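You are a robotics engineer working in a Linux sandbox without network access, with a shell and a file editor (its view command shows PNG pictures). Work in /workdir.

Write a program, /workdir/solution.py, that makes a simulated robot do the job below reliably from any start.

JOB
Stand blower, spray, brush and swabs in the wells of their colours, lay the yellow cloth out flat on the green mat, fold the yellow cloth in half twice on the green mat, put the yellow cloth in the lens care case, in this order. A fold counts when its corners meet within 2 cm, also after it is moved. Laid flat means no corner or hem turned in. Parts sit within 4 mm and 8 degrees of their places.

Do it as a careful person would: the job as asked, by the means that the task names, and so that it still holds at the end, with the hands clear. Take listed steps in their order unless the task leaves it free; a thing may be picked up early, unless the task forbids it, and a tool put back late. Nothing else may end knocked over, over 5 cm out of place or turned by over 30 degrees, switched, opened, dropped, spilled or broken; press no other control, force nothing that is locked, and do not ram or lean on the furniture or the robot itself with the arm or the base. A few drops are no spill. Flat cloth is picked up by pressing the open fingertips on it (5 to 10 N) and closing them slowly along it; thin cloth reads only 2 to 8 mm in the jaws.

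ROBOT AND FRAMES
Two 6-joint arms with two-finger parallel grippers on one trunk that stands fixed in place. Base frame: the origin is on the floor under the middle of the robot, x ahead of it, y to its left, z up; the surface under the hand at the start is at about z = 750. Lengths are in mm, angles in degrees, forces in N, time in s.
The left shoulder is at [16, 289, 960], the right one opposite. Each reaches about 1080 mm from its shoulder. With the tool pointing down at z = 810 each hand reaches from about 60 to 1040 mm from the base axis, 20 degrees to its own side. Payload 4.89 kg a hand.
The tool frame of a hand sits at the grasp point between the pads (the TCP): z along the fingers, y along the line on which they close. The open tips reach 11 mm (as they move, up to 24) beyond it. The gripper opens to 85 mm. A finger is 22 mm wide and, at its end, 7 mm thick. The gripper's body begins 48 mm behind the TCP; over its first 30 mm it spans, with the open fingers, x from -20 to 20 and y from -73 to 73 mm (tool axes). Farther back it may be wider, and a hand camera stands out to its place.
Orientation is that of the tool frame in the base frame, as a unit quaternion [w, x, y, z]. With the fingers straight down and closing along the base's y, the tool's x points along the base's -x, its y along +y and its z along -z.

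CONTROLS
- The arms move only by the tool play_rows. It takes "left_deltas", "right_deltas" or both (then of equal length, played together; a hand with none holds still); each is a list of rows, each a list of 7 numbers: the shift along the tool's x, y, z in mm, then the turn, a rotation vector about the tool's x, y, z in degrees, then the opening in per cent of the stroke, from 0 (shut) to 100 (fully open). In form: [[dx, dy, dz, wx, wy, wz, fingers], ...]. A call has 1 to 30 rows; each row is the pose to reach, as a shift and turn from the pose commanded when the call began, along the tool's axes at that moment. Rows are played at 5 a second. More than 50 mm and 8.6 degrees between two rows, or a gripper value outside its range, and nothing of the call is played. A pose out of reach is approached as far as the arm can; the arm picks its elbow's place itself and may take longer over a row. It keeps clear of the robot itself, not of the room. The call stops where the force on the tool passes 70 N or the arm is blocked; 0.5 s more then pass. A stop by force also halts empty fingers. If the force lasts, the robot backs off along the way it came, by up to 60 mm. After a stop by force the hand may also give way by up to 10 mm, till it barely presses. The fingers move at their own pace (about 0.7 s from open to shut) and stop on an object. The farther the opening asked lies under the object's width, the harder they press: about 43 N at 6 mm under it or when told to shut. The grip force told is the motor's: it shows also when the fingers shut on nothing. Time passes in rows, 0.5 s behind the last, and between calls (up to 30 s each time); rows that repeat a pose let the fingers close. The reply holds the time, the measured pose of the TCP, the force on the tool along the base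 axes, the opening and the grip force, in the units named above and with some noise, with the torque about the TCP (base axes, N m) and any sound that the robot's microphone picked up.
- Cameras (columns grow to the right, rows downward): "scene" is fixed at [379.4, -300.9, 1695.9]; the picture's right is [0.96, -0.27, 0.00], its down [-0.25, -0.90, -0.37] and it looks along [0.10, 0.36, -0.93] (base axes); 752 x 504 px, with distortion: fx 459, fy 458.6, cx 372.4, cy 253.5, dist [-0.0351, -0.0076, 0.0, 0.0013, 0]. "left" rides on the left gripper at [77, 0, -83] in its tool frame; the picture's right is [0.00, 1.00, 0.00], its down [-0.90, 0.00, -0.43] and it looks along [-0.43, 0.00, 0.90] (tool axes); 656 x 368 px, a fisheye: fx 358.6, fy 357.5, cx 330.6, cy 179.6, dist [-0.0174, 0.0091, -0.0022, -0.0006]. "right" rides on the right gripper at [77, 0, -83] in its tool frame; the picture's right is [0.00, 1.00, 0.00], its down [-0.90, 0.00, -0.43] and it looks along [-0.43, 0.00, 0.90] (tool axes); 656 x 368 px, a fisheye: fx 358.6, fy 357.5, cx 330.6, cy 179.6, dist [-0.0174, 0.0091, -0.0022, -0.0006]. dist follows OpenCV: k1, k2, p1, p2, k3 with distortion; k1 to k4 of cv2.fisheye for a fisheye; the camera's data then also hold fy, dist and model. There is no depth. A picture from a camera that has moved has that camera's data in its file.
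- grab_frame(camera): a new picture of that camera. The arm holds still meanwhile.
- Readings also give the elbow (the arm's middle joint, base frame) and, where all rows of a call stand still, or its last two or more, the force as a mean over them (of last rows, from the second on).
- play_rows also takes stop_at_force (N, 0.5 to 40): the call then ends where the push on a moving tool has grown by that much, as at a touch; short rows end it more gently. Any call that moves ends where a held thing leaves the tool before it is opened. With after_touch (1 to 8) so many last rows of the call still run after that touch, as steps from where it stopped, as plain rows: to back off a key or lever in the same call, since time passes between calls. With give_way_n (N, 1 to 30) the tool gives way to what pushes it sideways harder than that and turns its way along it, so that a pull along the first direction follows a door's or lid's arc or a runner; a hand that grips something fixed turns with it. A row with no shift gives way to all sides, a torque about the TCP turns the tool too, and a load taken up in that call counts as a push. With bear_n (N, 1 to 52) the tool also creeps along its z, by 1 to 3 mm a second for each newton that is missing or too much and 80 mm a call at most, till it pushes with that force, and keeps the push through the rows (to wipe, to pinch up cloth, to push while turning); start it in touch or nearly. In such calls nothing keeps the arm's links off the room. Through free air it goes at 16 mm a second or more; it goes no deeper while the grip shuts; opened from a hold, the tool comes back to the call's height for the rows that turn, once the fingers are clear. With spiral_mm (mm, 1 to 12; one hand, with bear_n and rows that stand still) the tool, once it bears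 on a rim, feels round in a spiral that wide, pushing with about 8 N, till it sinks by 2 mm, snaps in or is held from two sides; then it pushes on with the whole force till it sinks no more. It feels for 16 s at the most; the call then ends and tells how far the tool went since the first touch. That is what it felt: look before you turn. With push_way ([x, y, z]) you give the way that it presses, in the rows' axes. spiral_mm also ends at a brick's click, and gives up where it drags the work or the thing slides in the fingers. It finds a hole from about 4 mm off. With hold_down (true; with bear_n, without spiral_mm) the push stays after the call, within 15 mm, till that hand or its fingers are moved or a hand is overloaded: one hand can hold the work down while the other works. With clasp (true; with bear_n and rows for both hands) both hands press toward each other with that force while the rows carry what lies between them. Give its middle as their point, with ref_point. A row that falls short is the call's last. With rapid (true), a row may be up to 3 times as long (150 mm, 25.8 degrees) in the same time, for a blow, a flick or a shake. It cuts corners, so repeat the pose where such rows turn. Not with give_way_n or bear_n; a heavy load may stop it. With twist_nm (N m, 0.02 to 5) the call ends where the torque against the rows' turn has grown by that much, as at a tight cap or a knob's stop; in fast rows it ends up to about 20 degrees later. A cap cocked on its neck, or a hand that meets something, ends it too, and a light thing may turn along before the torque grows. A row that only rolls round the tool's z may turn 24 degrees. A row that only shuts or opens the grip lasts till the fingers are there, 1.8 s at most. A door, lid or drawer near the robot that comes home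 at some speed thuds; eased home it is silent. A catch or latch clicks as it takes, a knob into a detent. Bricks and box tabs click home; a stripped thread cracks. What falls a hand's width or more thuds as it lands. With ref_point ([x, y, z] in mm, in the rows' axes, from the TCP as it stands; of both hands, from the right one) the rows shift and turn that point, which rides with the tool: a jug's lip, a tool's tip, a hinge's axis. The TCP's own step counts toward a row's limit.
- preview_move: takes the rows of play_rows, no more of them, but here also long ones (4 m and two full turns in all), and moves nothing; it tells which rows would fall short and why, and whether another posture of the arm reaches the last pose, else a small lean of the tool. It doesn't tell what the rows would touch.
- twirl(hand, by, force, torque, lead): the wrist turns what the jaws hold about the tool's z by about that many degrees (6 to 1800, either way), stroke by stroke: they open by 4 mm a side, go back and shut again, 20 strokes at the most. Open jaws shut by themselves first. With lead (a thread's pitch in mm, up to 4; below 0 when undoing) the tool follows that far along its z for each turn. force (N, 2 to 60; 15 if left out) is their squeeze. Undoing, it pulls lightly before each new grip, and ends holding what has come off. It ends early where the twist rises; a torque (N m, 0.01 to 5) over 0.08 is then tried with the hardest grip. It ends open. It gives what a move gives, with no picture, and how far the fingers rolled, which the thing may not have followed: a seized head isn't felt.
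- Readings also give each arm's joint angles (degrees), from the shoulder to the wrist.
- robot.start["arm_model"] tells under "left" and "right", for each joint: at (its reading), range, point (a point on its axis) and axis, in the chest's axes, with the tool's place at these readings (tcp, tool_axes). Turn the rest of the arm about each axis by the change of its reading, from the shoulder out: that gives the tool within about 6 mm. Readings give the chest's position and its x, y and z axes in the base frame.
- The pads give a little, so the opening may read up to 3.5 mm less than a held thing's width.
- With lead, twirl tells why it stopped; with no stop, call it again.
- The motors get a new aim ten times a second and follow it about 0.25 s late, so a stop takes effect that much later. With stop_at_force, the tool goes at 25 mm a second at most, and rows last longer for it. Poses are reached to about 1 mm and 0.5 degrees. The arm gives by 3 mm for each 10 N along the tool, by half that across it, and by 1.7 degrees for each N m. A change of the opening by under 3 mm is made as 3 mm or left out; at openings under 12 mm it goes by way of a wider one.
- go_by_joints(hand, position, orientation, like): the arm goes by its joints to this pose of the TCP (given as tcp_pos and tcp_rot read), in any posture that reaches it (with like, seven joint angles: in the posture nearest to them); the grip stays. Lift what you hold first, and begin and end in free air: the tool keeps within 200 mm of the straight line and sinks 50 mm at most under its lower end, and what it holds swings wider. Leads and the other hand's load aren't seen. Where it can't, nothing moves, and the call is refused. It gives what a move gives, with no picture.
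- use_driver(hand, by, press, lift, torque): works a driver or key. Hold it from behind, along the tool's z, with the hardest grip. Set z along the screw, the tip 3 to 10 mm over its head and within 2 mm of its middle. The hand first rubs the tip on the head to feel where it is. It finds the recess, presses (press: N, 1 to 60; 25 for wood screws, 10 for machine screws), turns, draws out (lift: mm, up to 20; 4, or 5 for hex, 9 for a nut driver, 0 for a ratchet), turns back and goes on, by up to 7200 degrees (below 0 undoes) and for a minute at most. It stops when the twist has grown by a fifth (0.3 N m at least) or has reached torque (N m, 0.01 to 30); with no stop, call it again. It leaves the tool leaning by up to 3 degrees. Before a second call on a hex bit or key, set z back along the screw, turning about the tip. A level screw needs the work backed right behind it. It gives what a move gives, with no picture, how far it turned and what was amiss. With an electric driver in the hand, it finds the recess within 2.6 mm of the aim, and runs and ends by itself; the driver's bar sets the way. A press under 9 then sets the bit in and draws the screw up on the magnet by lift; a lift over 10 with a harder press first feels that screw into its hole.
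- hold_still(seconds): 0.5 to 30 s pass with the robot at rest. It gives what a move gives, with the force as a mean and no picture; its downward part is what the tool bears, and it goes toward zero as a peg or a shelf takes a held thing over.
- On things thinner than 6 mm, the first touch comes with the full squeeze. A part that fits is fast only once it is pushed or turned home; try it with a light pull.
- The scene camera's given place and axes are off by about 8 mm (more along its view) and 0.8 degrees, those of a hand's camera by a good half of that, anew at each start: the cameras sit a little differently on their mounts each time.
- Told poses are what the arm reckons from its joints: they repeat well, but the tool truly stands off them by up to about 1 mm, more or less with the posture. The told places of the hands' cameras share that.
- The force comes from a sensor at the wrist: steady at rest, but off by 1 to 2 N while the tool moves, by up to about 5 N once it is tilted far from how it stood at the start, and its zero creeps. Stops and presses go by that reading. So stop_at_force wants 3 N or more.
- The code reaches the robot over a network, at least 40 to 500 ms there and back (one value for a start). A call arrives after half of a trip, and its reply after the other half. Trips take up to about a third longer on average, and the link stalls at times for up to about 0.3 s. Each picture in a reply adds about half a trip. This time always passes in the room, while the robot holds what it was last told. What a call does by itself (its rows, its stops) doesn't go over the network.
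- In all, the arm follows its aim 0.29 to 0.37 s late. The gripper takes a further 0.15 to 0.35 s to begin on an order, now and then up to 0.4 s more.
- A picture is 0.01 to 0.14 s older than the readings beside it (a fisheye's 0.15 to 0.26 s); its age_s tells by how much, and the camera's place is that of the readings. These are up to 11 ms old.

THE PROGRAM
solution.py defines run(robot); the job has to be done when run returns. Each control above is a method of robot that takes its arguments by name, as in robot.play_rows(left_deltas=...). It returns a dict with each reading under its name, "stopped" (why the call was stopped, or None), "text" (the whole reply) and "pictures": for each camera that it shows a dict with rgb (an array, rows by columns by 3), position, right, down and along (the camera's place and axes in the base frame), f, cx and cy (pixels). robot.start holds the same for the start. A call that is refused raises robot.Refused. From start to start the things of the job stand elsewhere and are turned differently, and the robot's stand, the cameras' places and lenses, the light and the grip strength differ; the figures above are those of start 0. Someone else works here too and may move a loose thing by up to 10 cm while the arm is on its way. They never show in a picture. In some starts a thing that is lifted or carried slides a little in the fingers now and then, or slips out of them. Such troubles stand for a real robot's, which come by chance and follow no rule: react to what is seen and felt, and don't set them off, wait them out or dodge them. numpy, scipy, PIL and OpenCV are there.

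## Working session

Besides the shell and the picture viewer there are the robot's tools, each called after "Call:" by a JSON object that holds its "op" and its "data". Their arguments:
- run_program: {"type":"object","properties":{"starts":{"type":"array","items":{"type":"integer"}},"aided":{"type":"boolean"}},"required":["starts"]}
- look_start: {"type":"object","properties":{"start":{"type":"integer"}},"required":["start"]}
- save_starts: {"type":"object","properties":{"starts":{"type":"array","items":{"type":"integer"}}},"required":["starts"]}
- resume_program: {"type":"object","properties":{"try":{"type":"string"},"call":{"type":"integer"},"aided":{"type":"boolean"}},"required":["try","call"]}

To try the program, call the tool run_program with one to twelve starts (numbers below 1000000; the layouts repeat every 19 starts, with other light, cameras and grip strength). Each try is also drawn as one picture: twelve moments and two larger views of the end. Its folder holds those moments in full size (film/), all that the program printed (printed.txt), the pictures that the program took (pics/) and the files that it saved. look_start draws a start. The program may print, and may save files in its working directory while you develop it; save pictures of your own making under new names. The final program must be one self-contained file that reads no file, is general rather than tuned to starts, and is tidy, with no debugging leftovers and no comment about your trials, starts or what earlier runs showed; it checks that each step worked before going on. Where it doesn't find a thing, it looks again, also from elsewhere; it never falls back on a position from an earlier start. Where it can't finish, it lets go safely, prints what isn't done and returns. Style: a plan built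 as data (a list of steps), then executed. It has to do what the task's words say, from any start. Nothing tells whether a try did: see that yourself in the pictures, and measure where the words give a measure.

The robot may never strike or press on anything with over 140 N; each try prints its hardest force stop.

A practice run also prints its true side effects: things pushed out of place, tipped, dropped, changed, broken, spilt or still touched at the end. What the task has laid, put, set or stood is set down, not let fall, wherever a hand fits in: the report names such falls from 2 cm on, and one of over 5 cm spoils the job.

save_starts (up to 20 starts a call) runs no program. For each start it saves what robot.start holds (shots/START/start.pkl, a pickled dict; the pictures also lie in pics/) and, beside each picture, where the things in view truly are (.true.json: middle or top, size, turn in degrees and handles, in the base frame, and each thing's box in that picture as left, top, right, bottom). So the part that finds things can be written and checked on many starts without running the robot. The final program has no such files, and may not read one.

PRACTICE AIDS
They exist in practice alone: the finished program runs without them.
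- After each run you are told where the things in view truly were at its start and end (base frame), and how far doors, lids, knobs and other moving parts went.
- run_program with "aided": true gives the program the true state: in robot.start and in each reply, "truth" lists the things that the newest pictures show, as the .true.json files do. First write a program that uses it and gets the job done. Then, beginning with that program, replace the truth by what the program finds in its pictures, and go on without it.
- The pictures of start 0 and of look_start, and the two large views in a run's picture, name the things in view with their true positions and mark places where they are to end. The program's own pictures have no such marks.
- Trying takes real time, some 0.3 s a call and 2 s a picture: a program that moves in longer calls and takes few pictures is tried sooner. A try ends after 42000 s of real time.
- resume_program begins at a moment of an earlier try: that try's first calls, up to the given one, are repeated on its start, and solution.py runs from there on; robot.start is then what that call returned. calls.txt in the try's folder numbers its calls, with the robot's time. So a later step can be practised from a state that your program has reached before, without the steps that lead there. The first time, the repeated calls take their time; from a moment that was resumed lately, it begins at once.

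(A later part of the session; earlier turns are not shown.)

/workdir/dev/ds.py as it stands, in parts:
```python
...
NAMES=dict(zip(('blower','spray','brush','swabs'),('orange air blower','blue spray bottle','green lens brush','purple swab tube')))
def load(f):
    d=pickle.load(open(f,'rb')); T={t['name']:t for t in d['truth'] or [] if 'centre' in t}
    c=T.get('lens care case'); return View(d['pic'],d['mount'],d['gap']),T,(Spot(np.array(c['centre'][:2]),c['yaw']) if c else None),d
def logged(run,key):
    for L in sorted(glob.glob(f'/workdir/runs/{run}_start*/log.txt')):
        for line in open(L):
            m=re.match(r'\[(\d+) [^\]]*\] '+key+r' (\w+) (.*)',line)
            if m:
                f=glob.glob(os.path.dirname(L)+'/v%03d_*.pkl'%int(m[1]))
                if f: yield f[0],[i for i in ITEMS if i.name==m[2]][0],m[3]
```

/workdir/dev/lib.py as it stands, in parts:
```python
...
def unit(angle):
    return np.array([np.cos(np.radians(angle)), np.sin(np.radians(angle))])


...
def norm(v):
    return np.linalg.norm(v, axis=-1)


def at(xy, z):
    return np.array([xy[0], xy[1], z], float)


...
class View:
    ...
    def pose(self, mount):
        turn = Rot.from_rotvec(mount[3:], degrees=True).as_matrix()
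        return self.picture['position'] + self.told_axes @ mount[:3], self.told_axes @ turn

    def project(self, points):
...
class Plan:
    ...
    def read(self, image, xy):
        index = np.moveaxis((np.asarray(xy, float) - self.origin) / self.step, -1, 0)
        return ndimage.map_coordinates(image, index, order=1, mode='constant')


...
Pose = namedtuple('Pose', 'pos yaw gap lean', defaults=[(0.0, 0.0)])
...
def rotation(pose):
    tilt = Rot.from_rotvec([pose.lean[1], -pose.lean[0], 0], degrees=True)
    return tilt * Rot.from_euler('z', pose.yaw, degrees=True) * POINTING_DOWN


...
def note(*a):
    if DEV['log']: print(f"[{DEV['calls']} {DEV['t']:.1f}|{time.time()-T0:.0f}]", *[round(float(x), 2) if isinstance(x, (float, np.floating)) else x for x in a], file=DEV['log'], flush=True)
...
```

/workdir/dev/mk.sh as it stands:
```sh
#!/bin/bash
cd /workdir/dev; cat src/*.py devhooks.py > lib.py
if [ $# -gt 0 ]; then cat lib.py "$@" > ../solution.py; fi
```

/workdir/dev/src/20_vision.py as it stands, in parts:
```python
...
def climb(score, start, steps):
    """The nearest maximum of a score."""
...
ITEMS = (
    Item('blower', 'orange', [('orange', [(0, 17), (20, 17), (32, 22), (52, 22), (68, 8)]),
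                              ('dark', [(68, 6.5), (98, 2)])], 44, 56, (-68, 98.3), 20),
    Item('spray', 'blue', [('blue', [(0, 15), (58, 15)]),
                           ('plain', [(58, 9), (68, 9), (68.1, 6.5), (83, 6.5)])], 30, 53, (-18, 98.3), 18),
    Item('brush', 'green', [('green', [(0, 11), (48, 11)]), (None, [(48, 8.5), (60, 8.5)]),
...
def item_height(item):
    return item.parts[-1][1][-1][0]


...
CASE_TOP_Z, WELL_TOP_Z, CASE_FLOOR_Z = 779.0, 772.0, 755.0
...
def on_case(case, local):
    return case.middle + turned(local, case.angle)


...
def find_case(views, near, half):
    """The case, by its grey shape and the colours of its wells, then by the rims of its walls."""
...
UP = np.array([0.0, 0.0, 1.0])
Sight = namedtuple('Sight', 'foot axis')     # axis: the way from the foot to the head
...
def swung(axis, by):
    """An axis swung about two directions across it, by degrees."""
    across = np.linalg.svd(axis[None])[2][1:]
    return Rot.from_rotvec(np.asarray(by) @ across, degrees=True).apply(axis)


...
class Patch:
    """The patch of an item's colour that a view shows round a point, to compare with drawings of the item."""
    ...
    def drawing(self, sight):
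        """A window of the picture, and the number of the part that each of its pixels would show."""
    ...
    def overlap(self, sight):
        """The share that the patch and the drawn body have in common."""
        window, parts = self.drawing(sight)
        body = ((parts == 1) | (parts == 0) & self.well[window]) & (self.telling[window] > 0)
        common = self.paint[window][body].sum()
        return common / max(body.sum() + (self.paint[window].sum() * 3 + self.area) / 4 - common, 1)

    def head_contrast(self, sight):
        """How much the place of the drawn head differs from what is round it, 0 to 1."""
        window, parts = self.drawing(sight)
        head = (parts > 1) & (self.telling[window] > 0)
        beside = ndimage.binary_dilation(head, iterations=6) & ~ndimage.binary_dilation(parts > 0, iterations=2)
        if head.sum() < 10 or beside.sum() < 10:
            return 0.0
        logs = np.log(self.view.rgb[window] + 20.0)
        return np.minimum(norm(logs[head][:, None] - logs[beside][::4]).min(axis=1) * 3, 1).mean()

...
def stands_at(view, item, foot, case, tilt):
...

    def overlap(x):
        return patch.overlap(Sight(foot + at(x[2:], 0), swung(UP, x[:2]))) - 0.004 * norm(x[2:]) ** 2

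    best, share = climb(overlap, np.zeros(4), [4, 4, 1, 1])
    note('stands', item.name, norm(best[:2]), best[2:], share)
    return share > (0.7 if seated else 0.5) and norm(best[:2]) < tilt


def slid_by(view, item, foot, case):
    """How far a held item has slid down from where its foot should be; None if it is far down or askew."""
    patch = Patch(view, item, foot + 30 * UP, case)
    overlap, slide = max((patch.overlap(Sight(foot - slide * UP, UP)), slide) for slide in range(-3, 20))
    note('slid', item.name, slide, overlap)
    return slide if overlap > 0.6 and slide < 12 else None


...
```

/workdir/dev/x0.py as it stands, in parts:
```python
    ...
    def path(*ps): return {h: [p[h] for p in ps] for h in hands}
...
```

```bash
cd /workdir; sed -n 300,600p dev/src/50_cloth.py
```

```text
            elif not drawn and is_spread(cloth) and abs(cloth.angle - bench.mat.angle) < 20 and overhang(bench, cloth.outline).max() > -12:
                drawn, stale = True, stale - 1
                draw_in(bench, cloth)
            elif (stale < 4 or is_spread(cloth)) and (hem := best_hem(bench, cloth, tried)):
                _, grips, turn, lay, ends = hem
                tried, drawn = tried[-1:] + [ends], False
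                if pinch(bench.rig, grips):
                    spread(bench, grips, turn, lay)
                    tried = []
            else:
                near, stale, widest = hang_out(bench, cloth, attempt), 0, 0.0
        except (Slipped, Blocked) as mishap:
            note('MISHAP', mishap)
            give_up_hold(bench)
    raise Trouble('the yellow cloth does not lie flat')


# ---------------------------------------------------------------- folding

def box_corner(cloth, x, y):
    return cloth.middle + turned(cloth.size / 2 * [x, y], cloth.angle)


def corner_of(cloth, x, y):
    """The outline's corner by a corner of its rectangle."""
    corner = corner_near(cloth, box_corner(cloth, x, y), 22)
    return corner.tip if corner else box_corner(cloth, x, y)


def edge_along(cloth, start, way):
    """Where a line from a place inside the cloth crosses its outline."""
    offsets = cloth.outline - start
    ahead = offsets[(offsets @ way > 0) & (np.abs(cross(way, offsets)) < 9)] @ way
    if not len(ahead):
        raise Spoiled
    return start + way * np.median(ahead)


def is_strip(cloth):
    return (np.abs(cloth.size - [CLOTH_SIDE / 2, CLOTH_SIDE]) < [V.get('tol', 14), 16]).all() and cloth.area > 0.86 * cloth.size.prod()


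def is_packet(cloth):
    return (np.abs(cloth.size - CLOTH_SIDE / 2) < V.get('tol', 24)).all() and cloth.area > 0.8 * cloth.size.prod()


def fold_once(bench):
    """Lifts the cloth by the middles of its side hems, so that it hangs in half, and lays it down, fold farthest."""
    rig = bench.rig
    for gap in (40.0, 46.0, 52.0, 42.0):
        cloth = bench.cloth
        if not is_flat(cloth, 8):
            raise Spoiled
        middles = {hand: (corner_of(cloth, -1, OUTWARD[hand]) + corner_of(cloth, 1, OUTWARD[hand])) / 2 for hand in HANDS}
        angle = heading(middles['left'] - middles['right']) - 90
        grips = {hand: Pose(at(middles[hand] - unit(angle + 90) * OUTWARD[hand] * 16, CLEAR_Z), angle - 90 * OUTWARD[hand], gap)
                 for hand in HANDS}
        if still_there(bench, grips) and pinch(rig, grips):
            break
        see_cloth(bench, cloth.middle)
    else:
        raise Spoiled
    half = norm(grips['left'].pos - grips['right'].pos) / 2

    def holding(x, rise):
        return {hand: Pose(at(bench.on_mat(x, OUTWARD[hand] * half - 8), MAT_Z + 24 + rise), bench.mat.angle - 90 * OUTWARD[hand], 0.0)
                for hand in HANDS}

    rig.move({hand: [rig.changed(hand, pos=at(rig.aim[hand].pos, CLEAR_Z))] for hand in HANDS}, step=25)
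    rig.move(together(holding(-130, 125)), step=25, hold=3)
    rig.move(together(holding(-120, 102), holding(-30, 24), holding(28, 11)), step=15, hold=1)
    release(rig, HANDS, 30)
    strip = see_cloth(bench, bench.on_mat(-30, 0))
    note('GAPS fold1', gaps(ct('fold1')), strip.size)
    if not is_strip(strip):
        raise Spoiled


def still_there(bench, poses):
    """Goes over some grips and looks whether the cloth's outline is where it was last seen."""
    rig, cloth = bench.rig, bench.cloth
    rig.move({hand: rig.over(hand, pose, CLEAR_Z) for hand, pose in poses.items()}, hold=2)
    for hand, pose in poses.items():
        plan = Plan(rig.view(hand), pose.pos, 110, MAT_Z + 2, 2.0)
        inside = np.zeros(plan.seen.shape, np.uint8)
        cv2.fillPoly(inside, [np.int32((cloth.outline - plan.origin)[:, ::-1] / plan.step)], 1)
        differs = ndimage.binary_opening((is_colour(plan.rgb, 'yellow') != inside) & plan.seen, np.ones((7, 7)))
        note('differs', differs.sum() * 4)
        if differs.sum() * plan.step ** 2 > 600:
            return False
    return True


def push_out(bench, spot, over, angle, sides, gap):
    """Pushes folded cloth by its far fold till it lies at an angle with a spot of it beyond the table's edge.

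    The fingers' sides push, with their tips on the mat; `sides` tells for each hand where along the fold.
    """
    rig, cloth = bench.rig, bench.cloth
    begin = heading(corner_of(cloth, -1, 1) - corner_of(cloth, -1, -1)) - 90
    contacts = np.array([edge_along(cloth, cloth.middle + unit(begin + 90) * side, unit(begin)) for side in sides.values()])
    goals = spot + turned(contacts - spot, angle - begin) - unit(bench.mat.angle) * (over - overhang(bench, spot))
    goals -= unit(bench.mat.angle + 90) * ((goals - contacts).mean(axis=0) @ unit((angle + begin) / 2 + 90))
    starts = {hand: Pose(at(xy + unit(begin) * 23, CLEAR_Z), begin, gap) for hand, xy in zip(sides, contacts)}
    if not still_there(bench, starts):
        return
    touch_down(rig, starts, 2.5)
    rig.move({hand: [Pose(at(xy + unit(way) * 11, rig.pos(hand)[2] - 0.2), way, gap) for xy, way in ((contact, begin), (goal, angle))]
              for hand, contact, goal in zip(sides, contacts, goals)}, step=5, hold=1)
    spy(rig, list(sides)[0])
    rig.move({hand: [rig.changed(hand, pos=rig.aim[hand].pos + at(unit(angle) * back, rise)) for back, rise in ((7, 2), (12, 80))]
              for hand in sides}, step=20)


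def take_by_faces(bench, hand, spot, inward, yaw, lean):
    """Takes all layers of cloth that stands out over the table's edge, one finger above and one below; True if it has them."""
    rig = bench.rig
    place = spot + inward * (overhang(bench, spot) + 3) / (inward @ unit(bench.mat.angle))
    shut = tips_at(Pose(None, yaw, 0.0), place, MAT_Z + 5, inward * lean)
    grip = shut._replace(gap=54.0)
    rig.go(hand, *rig.over(hand, backed(grip, 50), CLEAR_Z), hold=1)
    f0 = rig.force(hand)
    rig.go(hand, grip, step=15, hold=2)
    spy(rig, hand); note('ATGRIP', rig.pos(hand) - grip.pos, rig.force(hand) - f0)
    rig.go(hand, *[grip._replace(gap=gap) for gap in (42, 30, 18, 0)], hold=2)
    note('FACE', rig.width(hand), rig.pos(hand) - grip.pos, rig.force(hand) - f0); spy(rig, hand); ct('gripped')
    if rig.pinches(hand):
        rig.aim[hand] = shut
        return True
    rig.go(hand, grip, hold=2)
    rig.go(hand, backed(grip, 50), step=15)
    return False


def take_fold(rig, hand, edge, outward, yaw):
    """Pinches a fold: one finger presses on the cloth inside it and the other sweeps in along the mat."""
    grip = Pose(at(edge - outward * 5, CLEAR_Z), yaw, 34.0)
    rig.go(hand, *rig.over(hand, grip, 960))
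    touch_down(rig, {hand: grip}, 6)
    begin = rig.aim[hand]
    rig.go(hand, *[begin._replace(pos=begin.pos - at(outward * (34 - max(gap, 2)) / 2, 0), gap=gap)
                   for gap in (*np.repeat([29, 24, 18, 13], 2), 2, 0)], bear_n=6)
    rig.go(hand, rig.changed(hand, 3), hold=1)
    note('HELPER', rig.width(hand)); spy(rig, hand); ct('helper')


def open_away(rig, hand, inward, gap, back):
    """Opens a leaning hand over the ground and draws its lower finger out from between the layers."""
    rig.go(hand, rig.changed(hand, gap=gap), hold=3)
    spy(rig, hand); ct('opened')
    rig.go(hand, *[rig.changed(hand, pos=rig.aim[hand].pos + at(-inward * out, rise))
                   for out, rise in ((back / 2, 1), (back, 12), (back + 5, 50))], step=10)
    rig.go(hand, rig.changed(hand, 70, lean=(0.0, 0.0)))


def fold_again(bench):
    """Pushes the strip's left corners over the table's edge, takes that end there and turns it over on to the right end."""
    rig = bench.rig
    bench.park('right')
    slant, lean = next((pair for pair in ((V['slant'], 50), (V['slant'], 42), (25, 40)) if turns_over(bench, *pair)), (30, 35))
    note('SLANT', slant, lean)
    for _ in range(6):
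        strip = bench.cloth
        if not is_strip(strip):
            raise Spoiled
        left, right = corner_of(strip, -1, 1), corner_of(strip, -1, -1)
        angle = heading(left - right) - 90
        across, along = unit(angle), unit(angle - 90)
        spot = left + along * 16
        note('OVER', overhang(bench, spot), angle)
        if overhang(bench, spot) < V['over'] - 4:
            push_out(bench, spot, V['over'], bench.mat.angle + slant, {'left': 92, 'right': -92}, 28.0)
        else:
            bench.park('right')
            if take_by_faces(bench, 'left', spot, across, angle + 90, lean):
                break
        see_cloth(bench, bench.on_mat(-80, 0)); note('GAPS pushed', gaps(ct('pushed')), bench.cloth.size)
    else:
        raise Spoiled
    hands = ['left']
    if V['lean2'] is not None:
        take_fold(rig, 'right', edge_along(strip, left + along * 15 + across * 60, across), across, angle - 90)
        hands = HANDS
    begin = {hand: rig.aim[hand] for hand in HANDS}

    def arch(turn):
        shift = along * (norm(left - right) - 32) * (1 - unit(turn)[0]) / 2
        z = MAT_Z + 5 + 15 * turn / 180 + 72 * unit(turn)[1]
        poses = {'left': tips_at(Pose(None, angle + 90 - turn, 0.0), tip_of(begin['left'])[:2] + shift, z, across * lean),
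                 'right': tips_at(begin['right'], tip_of(begin['right'])[:2] + shift, z, -along * (V['lean2'] or 0) * max(turn - 54, 0) / 126)}
        return {hand: poses[hand] for hand in hands}

    rig.move(together(*map(arch, (15, 30, 50, 70, 90))), step=15, hold=1); spy(rig, 'left'); rig.view('scene'); ct('arch')
    rig.move(together(*map(arch, (110, 130, 150, 165, 180))), step=12, hold=1); spy(rig, 'left'); note('GAPS down', gaps(ct('down')))
    if 'right' in hands:
        rig.go('right', rig.changed('right', gap=30.0), hold=2)
        rig.go('right', backed(rig.aim['right'], 40), rig.changed('right', pos=rig.aim['right'].pos + at(along * 130, 130), lean=(0.0, 0.0)), step=20)
        spy(rig, 'right'); ct('helper off')
    open_away(rig, 'left', across, 40.0, 25)
    packet = see_cloth(bench, box_corner(strip, 0, -0.5))
    note('GAPS fold2', gaps(ct('fold2')), packet.size)
    if not is_packet(packet):
        raise Spoiled


def turns_over(bench, slant, lean):
    """Whether the left arm, leaning, can turn over the end of a strip that lies slanted at the table's edge."""
    angle = bench.mat.angle + slant
    arch = [tips_at(Pose(None, angle + 90 - turn, 0.0), bench.on_mat(-TABLE_EDGE, 92) + unit(angle - 90) * 212 * turn / 180,
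                    MAT_Z + 5 + 80 * unit(turn)[1], unit(angle) * lean) for turn in range(0, 181, 45)]
    return bench.rig.can_follow('left', [*bench.rig.over('left', backed(arch[0], 50), CLEAR_Z), *arch])


# ---------------------------------------------------------------- packing

# Balls round the gripper and its camera, in the tool's axes: x, y, z, radius.
HAND_BALLS = np.array([(0, 25, -10, 14), (0, -25, -10, 14), (0, 48, -58, 24), (0, -48, -58, 24),
                       (0, 0, -105, 48), (0, 0, -165, 48), (77, 0, -92, 32)], float)


def hand_room(bench, pose):
    """The room between a hand in any pose and the things that stand about."""
    balls = pose.pos + rotation(pose).apply(HAND_BALLS[:, :3])
    return min((np.min(np.hypot(np.maximum(norm(balls[:, :2] - place) - radius, 0), np.maximum(balls[:, 2] - top, 0)) - HAND_BALLS[:, 3])
                for place, radius, top in obstacles(bench)), default=100.0)


def tray_path(bench, way, roll):
    """Poses that lower the hanging packet into the tray and trail it out there, the fingers pointing along a heading."""
    tray = on_case(bench.case, TRAY_MIDDLE) + unit(way - 90) * (CLOTH_SIDE / 4 - V['spot'])
    return [tips_at(Pose(None, way + roll, 0.0), tray + unit(way) * ahead, CASE_FLOOR_Z + rise, unit(way) * 35)
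            for ahead, rise in ((72, 227), (72, 122), (64, 100), (-20, 32), (-36, 20))]


def tray_way(bench, hand, rolls):
    """The heading and the roll of the hand with which the packet is best laid in the tray."""
    options = []
    for way, roll in itertools.product(wrap(bench.case.angle + np.arange(0, 360, 90)), rolls):
        path = tray_path(bench, way, roll)
        if all(bench.rig.reaches(hand, pose) for pose in path):
            options.append((min(*(hand_room(bench, pose) for pose in path), 25) - 0.1 * abs(way - 10) - 0.01 * roll, way, roll))
    note('ways', np.round(options).tolist())
    if not options:
        raise Trouble('the lens care case is out of reach')
    return max(options)[1:]


def pack(bench):
    """Pushes the packet's corners over the table's edge, takes all four layers there and trails it into the tray."""
    rig, hand = bench.rig, 'left'
    bench.park(other(hand))
    locate_case(bench, hand)
    _, roll = tray_way(bench, hand, (-90, 90))
    for _ in range(6):
        packet = bench.cloth
        if not is_packet(packet):
            raise Spoiled
        bench.park(other(hand))
        angle = heading(corner_of(packet, -1, 1) - corner_of(packet, -1, -1)) - 90
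        inward = unit(angle)
        spot = edge_along(packet, corner_of(packet, -1, -1) + turned([30, V['spot']], angle), -inward)
        note('OVER2', overhang(bench, spot), angle)
        if overhang(bench, spot) < V['over2'] - 4:
            push_out(bench, spot, V['over2'], bench.mat.angle - 3, {hand: 0}, 64.0)
        elif take_by_faces(bench, hand, spot, inward, angle + roll, 45):
            break
        see_cloth(bench, packet.middle); note('GAPS pushed2', gaps(ct('pushed2')), bench.cloth.size)
    else:
        raise Spoiled
    begin, bench.busy = rig.aim[hand], hand
    rig.go(hand, *[tips_at(begin, tip_of(begin)[:2] + inward * ahead, MAT_Z + rise, inward * lean)
                   for ahead, rise, lean in ((5, 25, 45), (40, 80, 40), (85, 130, 35), (85, 230, 35))], step=20, hold=2)
    spy(rig, hand); rig.view('scene'); note('GAPS hang', gaps(ct('hang')), rig.width(hand))
    way, _ = tray_way(bench, hand, [roll])
    rig.go(hand, tray_path(bench, way, roll)[0], step=30, hold=2)
    bench.case = find_case([rig.view(hand), rig.view('scene')], bench.case.middle, 130) or bench.case
    path = tray_path(bench, *tray_way(bench, hand, [roll]))
    rig.go(hand, *path[:2], step=20, hold=3); spy(rig, hand); ct('over tray')
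    rig.go(hand, *path[2:], step=12, hold=1); spy(rig, hand); note('GAPS laid', gaps(ct('laid')), rig.force(hand))
    bench.busy = None
    open_away(rig, hand, path[-1].lean / norm(path[-1].lean), 36.0, 10)
    check_packed(bench)


def check_packed(bench):
    bench.park('right')
    tray = on_case(bench.case, TRAY_MIDDLE)
    view = bench.look_at('left', tray, 1080)
    case = locate_case(bench, 'left', view)
    bench.cloth = packet = find_cloth([view], tray, CASE_FLOOR_Z) or see_cloth(bench, tray)
    note_cloth(packet); note('GAPS tray', gaps(ct('tray')), packet.size)
    if not is_packet(packet) or box_distance(packet.outline, on_case(case, TRAY_MIDDLE), TRAY_SIZE, case.angle).max() > 0:
        raise Spoiled
```

```bash
cd /workdir; cat dev/ds.py; cat /tmp/s.py; cat dev/mock.py; cat /tmp/mk17.py; ls runs | tail -30
```

```text
# recorded views with truth
import sys,glob,re; sys.path.insert(0,'/workdir/dev')
import lib; from lib import *
NAMES=dict(zip(('blower','spray','brush','swabs'),('orange air blower','blue spray bottle','green lens brush','purple swab tube')))
def load(f):
    d=pickle.load(open(f,'rb')); T={t['name']:t for t in d['truth'] or [] if 'centre' in t}
    c=T.get('lens care case'); return View(d['pic'],d['mount'],d['gap']),T,(Spot(np.array(c['centre'][:2]),c['yaw']) if c else None),d
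def logged(run,key):
    for L in sorted(glob.glob(f'/workdir/runs/{run}_start*/log.txt')):
        for line in open(L):
            m=re.match(r'\[(\d+) [^\]]*\] '+key+r' (\w+) (.*)',line)
            if m:
                f=glob.glob(os.path.dirname(L)+'/v%03d_*.pkl'%int(m[1]))
                if f: yield f[0],[i for i in ITEMS if i.name==m[2]][0],m[3]
import sys; sys.path.insert(0,'/workdir/dev')
from ds import *
out={}; last=[]
lib.note=lambda *a: last.append(a)
seen=set()
for f,item,txt in logged('023','stands'):
    v,T,c,d=load(f)
    if f in seen or c is None or v.eye[2]<1000 or norm(v.eye[:2]-c.middle)>330: continue
    seen.add(f); c=find_case([v],c.middle,60)
    if not c: continue
    for it in ITEMS:
        t=T.get(NAMES[it.name]); w=on_case(c,it.well)
        if it is not item and norm(v.eye[:2]-w)<60: continue
        uv=v.project(at(w,790)[None])[0]
        if not (20<uv[0]<636 and 20<uv[1]<240): continue
        ins=t is not None and norm(np.array(t['centre'][:2])-w)<8
        stands_at(v,it,at(w,CASE_FLOOR_Z),c,6.5); a=last[-1]
        out.setdefault((it.name,ins,it is item),[]).append((round(float(a[4]),2),round(float(a[2]),1),t['tilt'] if ins else -1,f[24:32]))
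for k in sorted(out):
    o=out[k]; print(k,len(o),'share',np.percentile([x[0] for x in o],[0,5,50,100]),'tilt',np.percentile([x[1] for x in o],[50,95,100]), (sorted(o)[:2],sorted(o,key=lambda x:-x[1])[:3]) if k[1] else sorted(o)[-2:])
import sys, os; sys.path.insert(0,'/workdir'); sys.path.insert(0,'/workdir/dev')
os.makedirs('/tmp/mock_start%s'%(sys.argv[1] if len(sys.argv)>1 else 0),exist_ok=True); os.chdir('/tmp/mock_start%s'%(sys.argv[1] if len(sys.argv)>1 else 0))
import lib; from lib import *
st=pickle.load(open('/workdir/shots/7/start.pkl','rb'))
CAM=np.array([[0,1,0],[-.9026,0,-.4305],[-.4305,0,.9026]]).T
class Mock:
    class Refused(Exception): pass
    def __init__(s,shapes,readings):
        s.start={**st,**readings}; s.r={k:v for k,v in s.start.items() if k!='pictures'}; s.shapes=shapes; s.t=0; s.held=False
    def pose(s,h):
        w,x,y,z=s.r[h+'_tcp_rot']; return np.array(s.r[h+'_tcp_pos'],float),Rot.from_quat([x,y,z,w])
    def play_rows(s,**k):
        stopped=None
        for h in HANDS:
            rows=k.get(h+'_deltas')
            if not rows: continue
            assert 1<=len(rows)<=30
            p,R=s.pose(h); last=(np.zeros(3),Rot.identity())
            if 'stop_at_force' in k: rows=rows[:max(len(rows)//5,1)]; stopped='touch'
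            for r in rows:
                q=Rot.from_rotvec(r[3:6],degrees=True)
                assert norm(r[:3]-last[0])<=50 and np.degrees((last[1].inv()*q).magnitude())<=8.6,(r,last)
                last=(np.array(r[:3]),q)
            p=p+R.apply(last[0]); R=R*last[1]; g=rows[-1][6]*.85
            if 'bear_n' in k: p[2]=777
            if p[2]<772: print('LOW',h,p)
            if g==0: s.held=True
            if g>0 and s.held and s.r[h+'_width']<3: s.held=False; s.shapes=s.shapes[1:] or s.shapes
            x,y,z,w=R.as_quat(); s.r.update({h+'_tcp_pos':p.tolist(),h+'_tcp_rot':[w,x,y,z],h+'_width':max(g,2.)})
        s.t+=len(k.get("left_deltas") or k["right_deltas"])*.2+.7
        return {**s.r,'stopped':stopped,'text':'','time_s':s.t}
    def grab_frame(s,camera):
        pic=dict(st['pictures'][camera])
        if camera!='scene':
            p,R=s.pose(camera); pic['position']=p+R.apply([77,0,-83]); A=R.as_matrix()@CAM
            pic['right'],pic['down'],pic['along']=A.T
        v=View(pic); H,W=v.rgb.shape[:2]; px=np.stack(np.meshgrid(np.arange(W),np.arange(H)),-1).reshape(-1,2)
        xy=v.on_level(px,754); im=np.zeros((H*W,3),np.uint8)+[110,50,35]
        im[box_distance(xy,[544,10],MAT_SIZE)<0]=[70,140,95]
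        poly=s.shapes[0]
        if s.held and len(s.shapes)==3: poly=box_corners([545,55],[124,150],2)
        im=im.reshape(H,W,3).astype(np.uint8)
        if len(poly)==4: poly=np.concatenate([np.linspace(a,b,30) for a,b in zip(poly,np.roll(poly,-1,0))])
        uv=v.project(np.column_stack([poly,np.full(len(poly),754)])); uv=uv[uv[:,0]>-999]
        if len(uv): cv2.fillPoly(im,[np.int32(uv*16)],(230,185,50),shift=4)
        pic['rgb']=im
        return {'pictures':{camera:pic},'time_s':s.t}
def rec(n):
    d=pickle.load(open(f'/workdir/runs/{n}_right.pkl','rb')); t=[x for x in d['truth'] if x['name']=='yellow cloth'][0]; m=[x for x in d['truth'] if x['name']=='green mat'][0]
    return find_cloth([View(d['pic'],d['mount'])],t['centre'][:2]).outline[::2]-m['top'][:2]+[544,10]
if __name__=='__main__':
    shapes=[rec('007_start64/v106'),rec('007_start64/v117'),rec('007_start49/v161'),rec('007_start73/v178'),rec('007_start64/v137')+[0,20],box_corners([545,5],[124,246],2),box_corners([545,66],[128,130],2),box_corners([550,290],[128,130],-19)]
    path='/workdir/runs/007_start64/state_room.pkl'
    b=load_state(Spy(Mock(shapes,pickle.load(open(path,'rb'))['readings'])),path); b.rig.mounts={}
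    lib.locate_case=lambda bench,hand,view=None: bench.case
    for f in (lay_flat,fold_once,fold_again,pack): f(b); print('done',f.__name__,DEV['t'])
    hang_out(b,b.cloth,0); b.cloth=see_cloth(b,b.cloth.middle); give_up_hold(b); print(search_cloth(b))
import sys; sys.argv=['x','133']; sys.path.insert(0,'/workdir/dev')
from mock import *
exec(open('/workdir/dev/e17.py').read(), lib.__dict__)
Mock.preview_move=lambda s,**k: {'text':'ok'}
path='/workdir/runs/007_start64/state_room.pkl'
def bench(shapes):
    m=Mock(shapes,pickle.load(open(path,'rb'))['readings']); b=load_state(Spy(m),path); b.rig.mounts={}; return b,m
lib.locate_case=lambda bench,hand,view=None: bench.case
lib.find_case=lambda *a: None
V.update(tol=36)
def stage(f,shapes,pushes=()):
    b,m=bench(shapes); pushes=list(pushes); po=lib.push_out; di=lib.draw_in
    def p(*a): po(*a); m.shapes=pushes.pop(0)
    def d(*a): di(*a); m.shapes=pushes.pop(0)
    lib.push_out=p; lib.draw_in=d
    if f is not lay_flat: see_cloth(b,shapes[0].mean(0))
    f(b); lib.push_out=po; lib.draw_in=di; print('done',f.__name__,round(DEV['t']))
stage(lay_flat,[rec('007_start64/v106'),rec('007_start64/v117'),rec('007_start49/v161'),box_corners([495,2],[230,246],2)],[[box_corners([545,2],[246,246],1)]])
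stage(fold_once,[box_corners([545,2],[246,246],1),box_corners([510,2],[124,246],1)])
stage(fold_again,[box_corners([510,2],[124,246],1)],[[box_corners([459,0],[124,246],14),box_corners([472,-60],[126,126],14)]])
stage(lib.fold_p6,[box_corners([510,2],[124,246],1)],[[box_corners([435,0],[124,246],0),box_corners([490,0],[126,126],0)]])
b,m=bench([0]); tray=on_case(b.case,TRAY_MIDDLE)
stage(pack,[box_corners([472,-60],[126,126],14)],[[box_corners([435,-60],[126,126],-3),box_corners(tray,[126,126],b.case.angle)]])
# items
_sz=lib.seize
def sz(bench,hand,item,grip):
    bench.rig.go(hand,grip); bench.rig.go(hand,grip._replace(gap=item.width-7)); bench.loose.pop(item.name,None); bench.busy=hand; return True
lib.seize=sz
for k,(xy,h,tilt) in enumerate((([540,0],70,90),([560,-60],170,82),(tray,10,90),(tray,100,20),([450,-300],-100,90))):
    b,m=bench([box_corners([600,-300],[100,100],0)]); it=ITEMS[k%4]; b.stood=list(ITEMS[:k%4]); lib.holds=lambda *a: True
    S=[Sight(at(xy,752+it.width/2),at(unit(h)*unit(tilt)[1],unit(tilt)[0]))]
    lib.sight_item=lambda bench,item,near=None: S[0]
    fe=lib.fetch
    def f2(bench,item,sight):
        y0=None; r=fe(bench,item,sight); hand=[h for h in HANDS if norm(b.rig.pos(h)[:2]-r)<5][0]
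        y=b.rig.aim[hand].yaw; S[0]=max((Sight(at(r-30*unit(a),763),at(unit(a),0)) for a in (y,y+180)),key=lambda s:(erecting(b,hand,it,s) or [0,0,-999])[2]); print(' fetched',r,hand,y); return r
    lib.fetch=f2; t0=time.time()
    print('upright',set_upright(b,it),b.loose.get(it.name),round(time.time()-t0,1)); lib.fetch=fe
b,m=bench([box_corners([500,-300],[140,140],0)]); b.loose={'brush':np.array([500,-220.])}; b.stood=[]; b.heap=np.array([500,-300])+grid((70,10),(70,10)); tug_cloth_off(b,'right',ITEMS[2]); print(m.r['right_tcp_pos'])
clear_hands(b); give_up_hold(b); lib.pick_item=lambda *a: True; lib.topple(b,ITEMS[2],'tray'); b.stood=list(ITEMS); lib.stands_at=lambda *a: True; check_items(b); print(stands_in_well(b,'left',ITEMS[0]))
019_start95
019_start96
019_start97
019_start99
020_start0
021_start0
022_start114
022_start115
022_start116
022_start119
022_start120
022_start121
022_start122
022_start123
022_start124
022_start125
022_start126
022_start130
023_start133
023_start134
023_start135
023_start136
023_start137
023_start139
023_start141
023_start143
023_start145
023_start146
023_start148
023_start151
```

```bash
cd /workdir; cat > /tmp/h.py <<'EOF'
import sys; sys.path.insert(0,'/workdir/dev')
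from ds import *
import time
def held_fit(view,item,pose,case):
    R=rotation(pose); patch=Patch(view,item,pose.pos-(item.grip_height-30)*UP,case)
    ahead=at(unit(pose.yaw),0)
    def sight(x):
        axis=UP*unit(x[2])[0]+ahead*unit(x[2])[1]
        return Sight(pose.pos+ahead*x[0]-UP*x[1]-axis*item.grip_height,axis)
    def sc(x): return patch.overlap(sight(x))+0.15*patch.head_contrast(sight(x))-0.0004*(x[0]**2+x[1]**2*.5+x[2]**2*.3)
    base=patch.overlap(sight([0,0,0]))
    best=max((climb(sc,s,[3,3,5]) for s in ([0,0,0],[0,12,0],[8,6,0],[-8,6,0])),key=lambda f:f[1])[0]
    return best,patch.overlap(sight(best)),base
for f,item,txt in logged('023','slid'):
    v,T,c,d=load(f); hand=f.split('_')[-1][:-4]; pose=Pose(*d['aim'][hand]); t=T.get(NAMES[item.name])
    if t is None or c is None: print(f,'no truth'); continue
    t0=time.time(); b,o,base=held_fit(v,item,pose,c)
    off=np.array(t['centre'])-pose.pos+UP*(item.grip_height-item_height(item)/2)
    print(f[18:],item.name,txt.strip(),'| fit',b.round(1),round(o,2),round(base,2),'| true',round(off[:2]@unit(pose.yaw),1),round(-off[2],1),t['tilt'],round(time.time()-t0,1))
EOF
python3 /tmp/h.py
```

```text
start133/v086_left.pkl blower 0 0.89 | fit [ 2.   4.5 -0.6] 0.91 0.89 | true -1.0 -1.1 1 1.9
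start133/v101_left.pkl spray 1 0.96 | fit [-0.8  0.1 -0.6] 0.96 0.95 | true 0.0 0.7 0 3.4
start133/v116_left.pkl brush -1 0.95 | fit [1.  0.1 0.6] 0.95 0.93 | true -0.5 0.5 0 0.4
start133/v177_left.pkl swabs 0 0.98 | fit [0.1 0.2 0.2] 0.98 0.98 | true 0.2 0.4 1 1.4
start134/v021_right.pkl blower -1 0.67 | fit [ 1.5  1.1 -0.9] 0.7 0.67 | true 0.8 -0.6 0 2.6
start134/v036_right.pkl spray 0 0.98 | fit [ 0.2  0.2 -0. ] 0.98 0.98 | true -0.3 -0.2 0 6.4
start134/v051_right.pkl brush -1 0.95 | fit [-1.1 -2.7 -0.2] 0.95 0.94 | true 0.1 -0.2 0 1.7
start134/v099_right.pkl swabs -1 0.97 | fit [ 0.3 -0.6  0.2] 0.97 0.95 | true -0.7 -2.9 0 3.6
start135/v035_left.pkl blower 1 0.92 | fit [ 2.2  5.  -0.4] 0.92 0.91 | true -0.3 -2.4 0 3.1
start135/v052_left.pkl spray 0 0.93 | fit [-0.1  0.2 -0.5] 0.93 0.93 | true 0.6 0.7 0 4.4
start135/v111_left.pkl brush -1 0.9 | fit [ 0.5 -0.6  0.4] 0.9 0.89 | true -0.5 -2.5 0 3.4
start135/v184_left.pkl swabs 0 0.95 | fit [-0.6 -1.3 -0. ] 0.95 0.95 | true -0.1 -1.9 0 4.8
start136/v021_left.pkl blower 1 0.82 | fit [0.5 0.4 0.3] 0.82 0.82 | true -0.6 0.6 0 3.0
start136/v037_left.pkl spray -1 0.92 | fit [-1.2 -2.6  0.5] 0.91 0.92 | true -0.1 0.1 0 5.8
start136/v123_left.pkl brush -2 0.93 | fit [-0.5 -0.8 -0.7] 0.92 0.92 | true -2.1 -2.9 1 1.1
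start136/v154_left.pkl swabs -1 0.96 | fit [-0.3 -1.4  0.6] 0.97 0.95 | true -2.1 -2.0 1 4.2
start137/v021_right.pkl blower 0 0.71 | fit [ 0.8  0.7 -1.4] 0.73 0.71 | true 0.8 0.2 0 1.3
start137/v039_left.pkl spray 3 0.96 | fit [-0.5  1.8  0.6] 0.98 0.9 | true -0.0 2.3 0 1.8
start137/v054_left.pkl brush -1 0.94 | fit [ 0.4 -0.3 -0.5] 0.95 0.93 | true 0.5 0.9 0 1.9
start137/v141_left.pkl swabs -1 0.96 | fit [-0.1 -0.8  0. ] 0.97 0.96 | true 0.5 -0.0 1 2.8
start139/v304_left.pkl spray 0 0.97 | fit [-2.  -2.8 -0.3] 0.98 0.97 | true -2.1 -1.9 0 6.6
start139/v333_left.pkl brush -3 0.94 | fit [6.4 5.3 2.6] 0.97 0.83 | true -1.2 -2.6 0 0.9
start139/v429_left.pkl swabs 1 0.96 | fit [-1.6 -2.1 -0.2] 0.99 0.96 | true -1.5 -2.5 0 4.4
start141/v021_right.pkl blower 1 0.77 | fit [ 0.1 -0.2 -2.6] 0.76 0.77 | true -0.2 -0.5 0 1.9
start141/v077_right.pkl spray -1 0.96 | fit [-0.7 -1.7  0.4] 0.97 0.96 | true -0.8 -2.0 0 2.6
start141/v092_right.pkl brush -1 0.96 | fit [-0.   0.2 -0.9] 0.95 0.95 | true -0.3 0.1 0 2.0
start141/v153_right.pkl swabs 0 0.99 | fit [ 0.3  0.5 -0.1] 0.99 0.99 | true 0.5 0.6 1 2.5
start143/v064_left.pkl blower 19 0.82 | fit [-5.2 15.3  0.1] 0.83 0.56 | true -8.2 10.0 7 4.0
start143/v090_left.pkl blower -1 0.89 | fit [-1.9 -2.9 -1.8] 0.88 0.89 | true -0.5 -1.7 0 2.4
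start143/v118_left.pkl spray -1 0.94 | fit [-0.6 -2.  -0.5] 0.94 0.93 | true -1.0 -2.1 0 3.0
start143/v173_left.pkl brush -3 0.88 | fit [ 2.1 -1.9  2.5] 0.9 0.83 | true -1.2 -2.3 1 2.5
start143/v245_left.pkl swabs 0 0.91 | fit [ 0.1  0.1 -0.6] 0.92 0.91 | true -1.0 -1.5 0 3.9
start145/v021_left.pkl blower 0 0.87 | fit [4.9 3.  1.6] 0.88 0.87 | true 0.1 -0.7 0 3.5
start145/v076_left.pkl spray 1 0.93 | fit [-1.8 -2.7 -0. ] 0.93 0.92 | true -1.9 -1.5 1 3.2
start145/v092_left.pkl brush 1 0.87 | fit [-0.4  1.2 -0.7] 0.88 0.86 | true -1.5 -0.4 0 2.8
start145/v152_left.pkl swabs 1 0.94 | fit [-0.7 -0.3 -0.2] 0.94 0.93 | true -0.2 -0.6 0 3.7
start146/v021_left.pkl blower 1 0.91 | fit [-0.5  1.6 -1.7] 0.91 0.91 | true -1.0 0.6 0 2.2
start146/v109_left.pkl spray -1 0.91 | fit [0.5 0.1 1.3] 0.92 0.91 | true -2.4 -1.3 0 2.1
start146/v140_left.pkl brush -1 0.89 | fit [-0.3 -1.  -0.4] 0.89 0.88 | true -2.4 -2.2 0 1.7
start148/v021_left.pkl blower 1 0.88 | fit [4.2 5.1 1.9] 0.89 0.88 | true -0.3 0.4 0 2.8
start148/v038_left.pkl spray -2 0.95 | fit [ 1.1 -0.1  0.2] 0.95 0.92 | true 0.0 -0.0 0 4.1
start148/v087_left.pkl brush -2 0.91 | fit [ 1.6 -0.1  1.7] 0.92 0.9 | true -2.6 -2.9 1 2.3
start148/v148_left.pkl swabs -1 0.94 | fit [ 0.5  0.  -0.2] 0.95 0.94 | true -0.6 0.4 0 2.6
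start151/v069_left.pkl blower 0 0.89 | fit [ 0.7  1.4 -0.8] 0.9 0.89 | true -2.2 -1.9 1 1.7
start151/v096_left.pkl spray 1 0.94 | fit [-0.3 -0.4  0.5] 0.94 0.94 | true -1.1 0.8 0 3.2
start151/v111_left.pkl brush -2 0.69 | fit [ 4.9  4.6 -6.5] 0.85 0.68 | true 12.2 12.2 0 0.4
start151/v117_left.pkl brush -3 0.78 | fit [ 4.4  7.1 -5. ] 0.89 0.76 | true 13.0 10.2 6 0.4
start151/v123_left.pkl brush 5 0.69 | fit [  0.4   5.8 -10.8] 0.93 0.67 | true 16.7 8.6 13 0.4
start151/v435_left.pkl swabs 1 0.98 | fit [-0.8 -0.3 -0.6] 0.99 0.97 | true -0.8 0.6 1 2.8
```

```bash
cd /workdir; python3 - <<'EOF'
p='dev/src/20_vision.py'; s=open(p).read()
s=s.replace('''    def head_contrast(self, sight):''','''    def filled(self, sight):
        """The share of the drawn body, outside the well, that shows the paint."""
        window, parts = self.drawing(sight)
        body = (parts == 1) & ~self.well[window] & (self.telling[window] > 0)
        return self.paint[window][body].sum() / max(body.sum(), 20)

    def head_contrast(self, sight):''')
s=s.replace('''    def overlap(x):
        return patch.overlap(Sight(foot + at(x[2:], 0), swung(UP, x[:2]))) - 0.004 * norm(x[2:]) ** 2

    best, share = climb(overlap, np.zeros(4), [4, 4, 1, 1])
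    note('stands', item.name, norm(best[:2]), best[2:], share)
    return share > (0.7 if seated else 0.5) and norm(best[:2]) < tilt
''','''    def sight(x):
        return Sight(foot + at(x[2:], 0), swung(UP, x[:2]))

    best, share = climb(lambda x: patch.overlap(sight(x)) - 0.004 * norm(x[2:]) ** 2, np.zeros(4), [4, 4, 1, 1])
    note('stands', item.name, norm(best[:2]), best[2:], share, patch.filled(sight(best)))
    return min(share, patch.filled(sight(best))) > 0.5 and norm(best[:2]) < tilt
''')
s=s.replace("return slide if overlap > 0.6 and slide < 12 else None","return slide if overlap > (0.6 if item.colour == 'orange' else 0.8) and slide < 9 else None")
open(p,'w').write(s)
EOF
dev/mk.sh; sed -i 's/(round(float(a\[4\]),2),round/(round(float(min(a[4],a[5])),2),round/' /tmp/s.py; time python3 /tmp/s.py
```

```text
('blower', False, False) 4 share [0.01 0.01 0.02 0.68] tilt [19.65 53.01 57.2 ] [(0.02, 57.2, -1, '39/v339_'), (0.68, 29.3, -1, '46/v116_')]
('blower', False, True) 3 share [0.01 0.01 0.01 0.01] tilt [9.1  9.28 9.3 ] [(0.01, 9.1, -1, '39/v458_'), (0.01, 9.3, -1, '39/v454_')]
('blower', True, False) 30 share [0.35 0.52 0.73 0.89] tilt [1.45 3.31 3.7 ] ([(0.35, 2.0, 1, '41/v100_'), (0.52, 2.6, 0, '37/v062_')], [(0.53, 3.7, 1, '41/v183_'), (0.63, 3.4, 1, '34/v057_'), (0.65, 3.2, 1, '41/v181_')])
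('blower', True, True) 21 share [0.73 0.73 0.85 0.9 ] tilt [1.1 2.4 3.1] ([(0.73, 0.2, 0, '37/v151_'), (0.73, 3.1, 1, '41/v179_')], [(0.73, 3.1, 1, '41/v179_'), (0.83, 2.4, 0, '34/v169_'), (0.9, 2.3, 1, '46/v027_')])
('brush', False, False) 22 share [0.   0.   0.   0.49] tilt [ 5.   26.69 29.5 ] [(0.46, 27.0, -1, '45/v160_'), (0.49, 29.5, -1, '34/v107_')]
('brush', False, True) 9 share [0.01 0.02 0.47 0.5 ] tilt [25.3 29.1 31.1] [(0.49, 26.1, -1, '35/v120_'), (0.5, 31.1, -1, '35/v215_')]
('brush', True, False) 23 share [0.   0.02 0.27 0.72] tilt [1.6  3.35 3.6 ] ([(0.0, 1.0, 0, '48/v155_'), (0.02, 0.6, 0, '45/v158_')], [(0.08, 3.6, 1, '35/v190_'), (0.57, 3.4, 1, '36/v161_'), (0.39, 2.9, 1, '34/v105_')])
('brush', True, True) 34 share [0.02 0.04 0.29 0.59] tilt [1.8  3.47 3.7 ] ([(0.02, 0.6, 1, '39/v341_'), (0.04, 1.8, 0, '45/v209_')], [(0.47, 3.7, 1, '41/v183_'), (0.49, 3.6, 0, '34/v171_'), (0.42, 3.4, 1, '41/v181_')])
('spray', False, False) 17 share [0.03 0.03 0.09 0.63] tilt [ 5.   21.18 21.5 ] [(0.61, 19.2, -1, '35/v120_'), (0.63, 21.1, -1, '46/v149_')]
('spray', True, False) 56 share [0.64 0.83 0.93 0.96] tilt [1.1  2.12 3.2 ] ([(0.64, 0.2, 0, '35/v213_'), (0.81, 1.1, 1, '39/v341_')], [(0.93, 3.2, 1, '46/v147_'), (0.93, 2.5, 0, '46/v326_'), (0.94, 2.2, 1, '39/v435_')])
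('spray', True, True) 12 share [0.76 0.77 0.93 0.96] tilt [1.2  5.31 9.6 ] ([(0.76, 1.3, 1, '35/v058_'), (0.78, 9.6, 1, '46/v116_')], [(0.78, 9.6, 1, '46/v116_'), (0.91, 1.8, 1, '39/v311_'), (0.94, 1.7, 1, '36/v043_')])
('swabs', False, False) 31 share [0.   0.12 0.38 0.54] tilt [ 6.1  26.95 27.2 ] [(0.51, 19.6, -1, '45/v211_'), (0.54, 16.6, -1, '35/v058_')]
('swabs', False, True) 2 share [0.52 0.52 0.52 0.52] tilt [19.1  19.82 19.9 ] [(0.52, 18.3, -1, '34/v107_'), (0.52, 19.9, -1, '45/v160_')]
('swabs', True, False) 29 share [0.74 0.77 0.92 0.96] tilt [0.5  1.54 1.8 ] ([(0.74, 0.6, 0, '43/v256_'), (0.75, 1.2, 0, '43/v260_')], [(0.94, 1.8, 0, '34/v169_'), (0.95, 1.7, 0, '34/v171_'), (0.82, 1.3, 0, '37/v151_')])
('swabs', True, True) 13 share [0.78 0.82 0.91 0.96] tilt [0.6 1.1 1.1] ([(0.78, 0.4, 0, '45/v158_'), (0.85, 1.1, 1, '35/v190_')], [(0.85, 1.1, 1, '35/v190_'), (0.94, 1.1, 0, '37/v147_'), (0.96, 0.8, 1, '36/v161_')])
real	0m35.067s
user	0m34.663s
sys	0m0.941s
```

```bash
cd /workdir; cat > /tmp/b.py <<'EOF'
import sys; sys.path.insert(0,'/workdir/dev')
from ds import *
tiles=[]
for f in ['023_start139/v341_left','023_start145/v209_left','023_start141/v183_left','023_start136/v161_left','023_start134/v107_right','023_start135/v120_left']:
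    fs=glob.glob('/workdir/runs/'+f[:-5].rstrip('_r')+'*.pkl'); v,T,c,d=load(fs[0]); c=find_case([v],c.middle,60); it=ITEMS[2]
    foot=at(on_case(c,it.well),CASE_FLOOR_Z); p=Patch(v,it,foot+38*UP,c,True); w,parts=p.drawing(Sight(foot,UP))
    im=v.rgb.copy(); full=np.zeros(im.shape[:2],np.uint8); full[w]=parts
    uv=v.project((foot+38*UP)[None])[0].astype(int); sl=np.s_[max(uv[1]-60,0):max(uv[1]-60,0)+120,max(uv[0]-60,0):max(uv[0]-60,0)+120]
    a=cv2.resize(im[sl],(360,360),interpolation=cv2.INTER_CUBIC)
    b=np.dstack([p.paint*255,(full==1)*160,p.well*200]).astype(np.uint8); b=cv2.resize(b[sl],(360,360),interpolation=cv2.INTER_NEAREST)
    tiles.append(np.vstack([a,b]))
cv2.imwrite('/tmp/m.jpg',np.hstack(tiles)[...,::-1])
EOF
python3 /tmp/b.py
```

```text
(no output)
```

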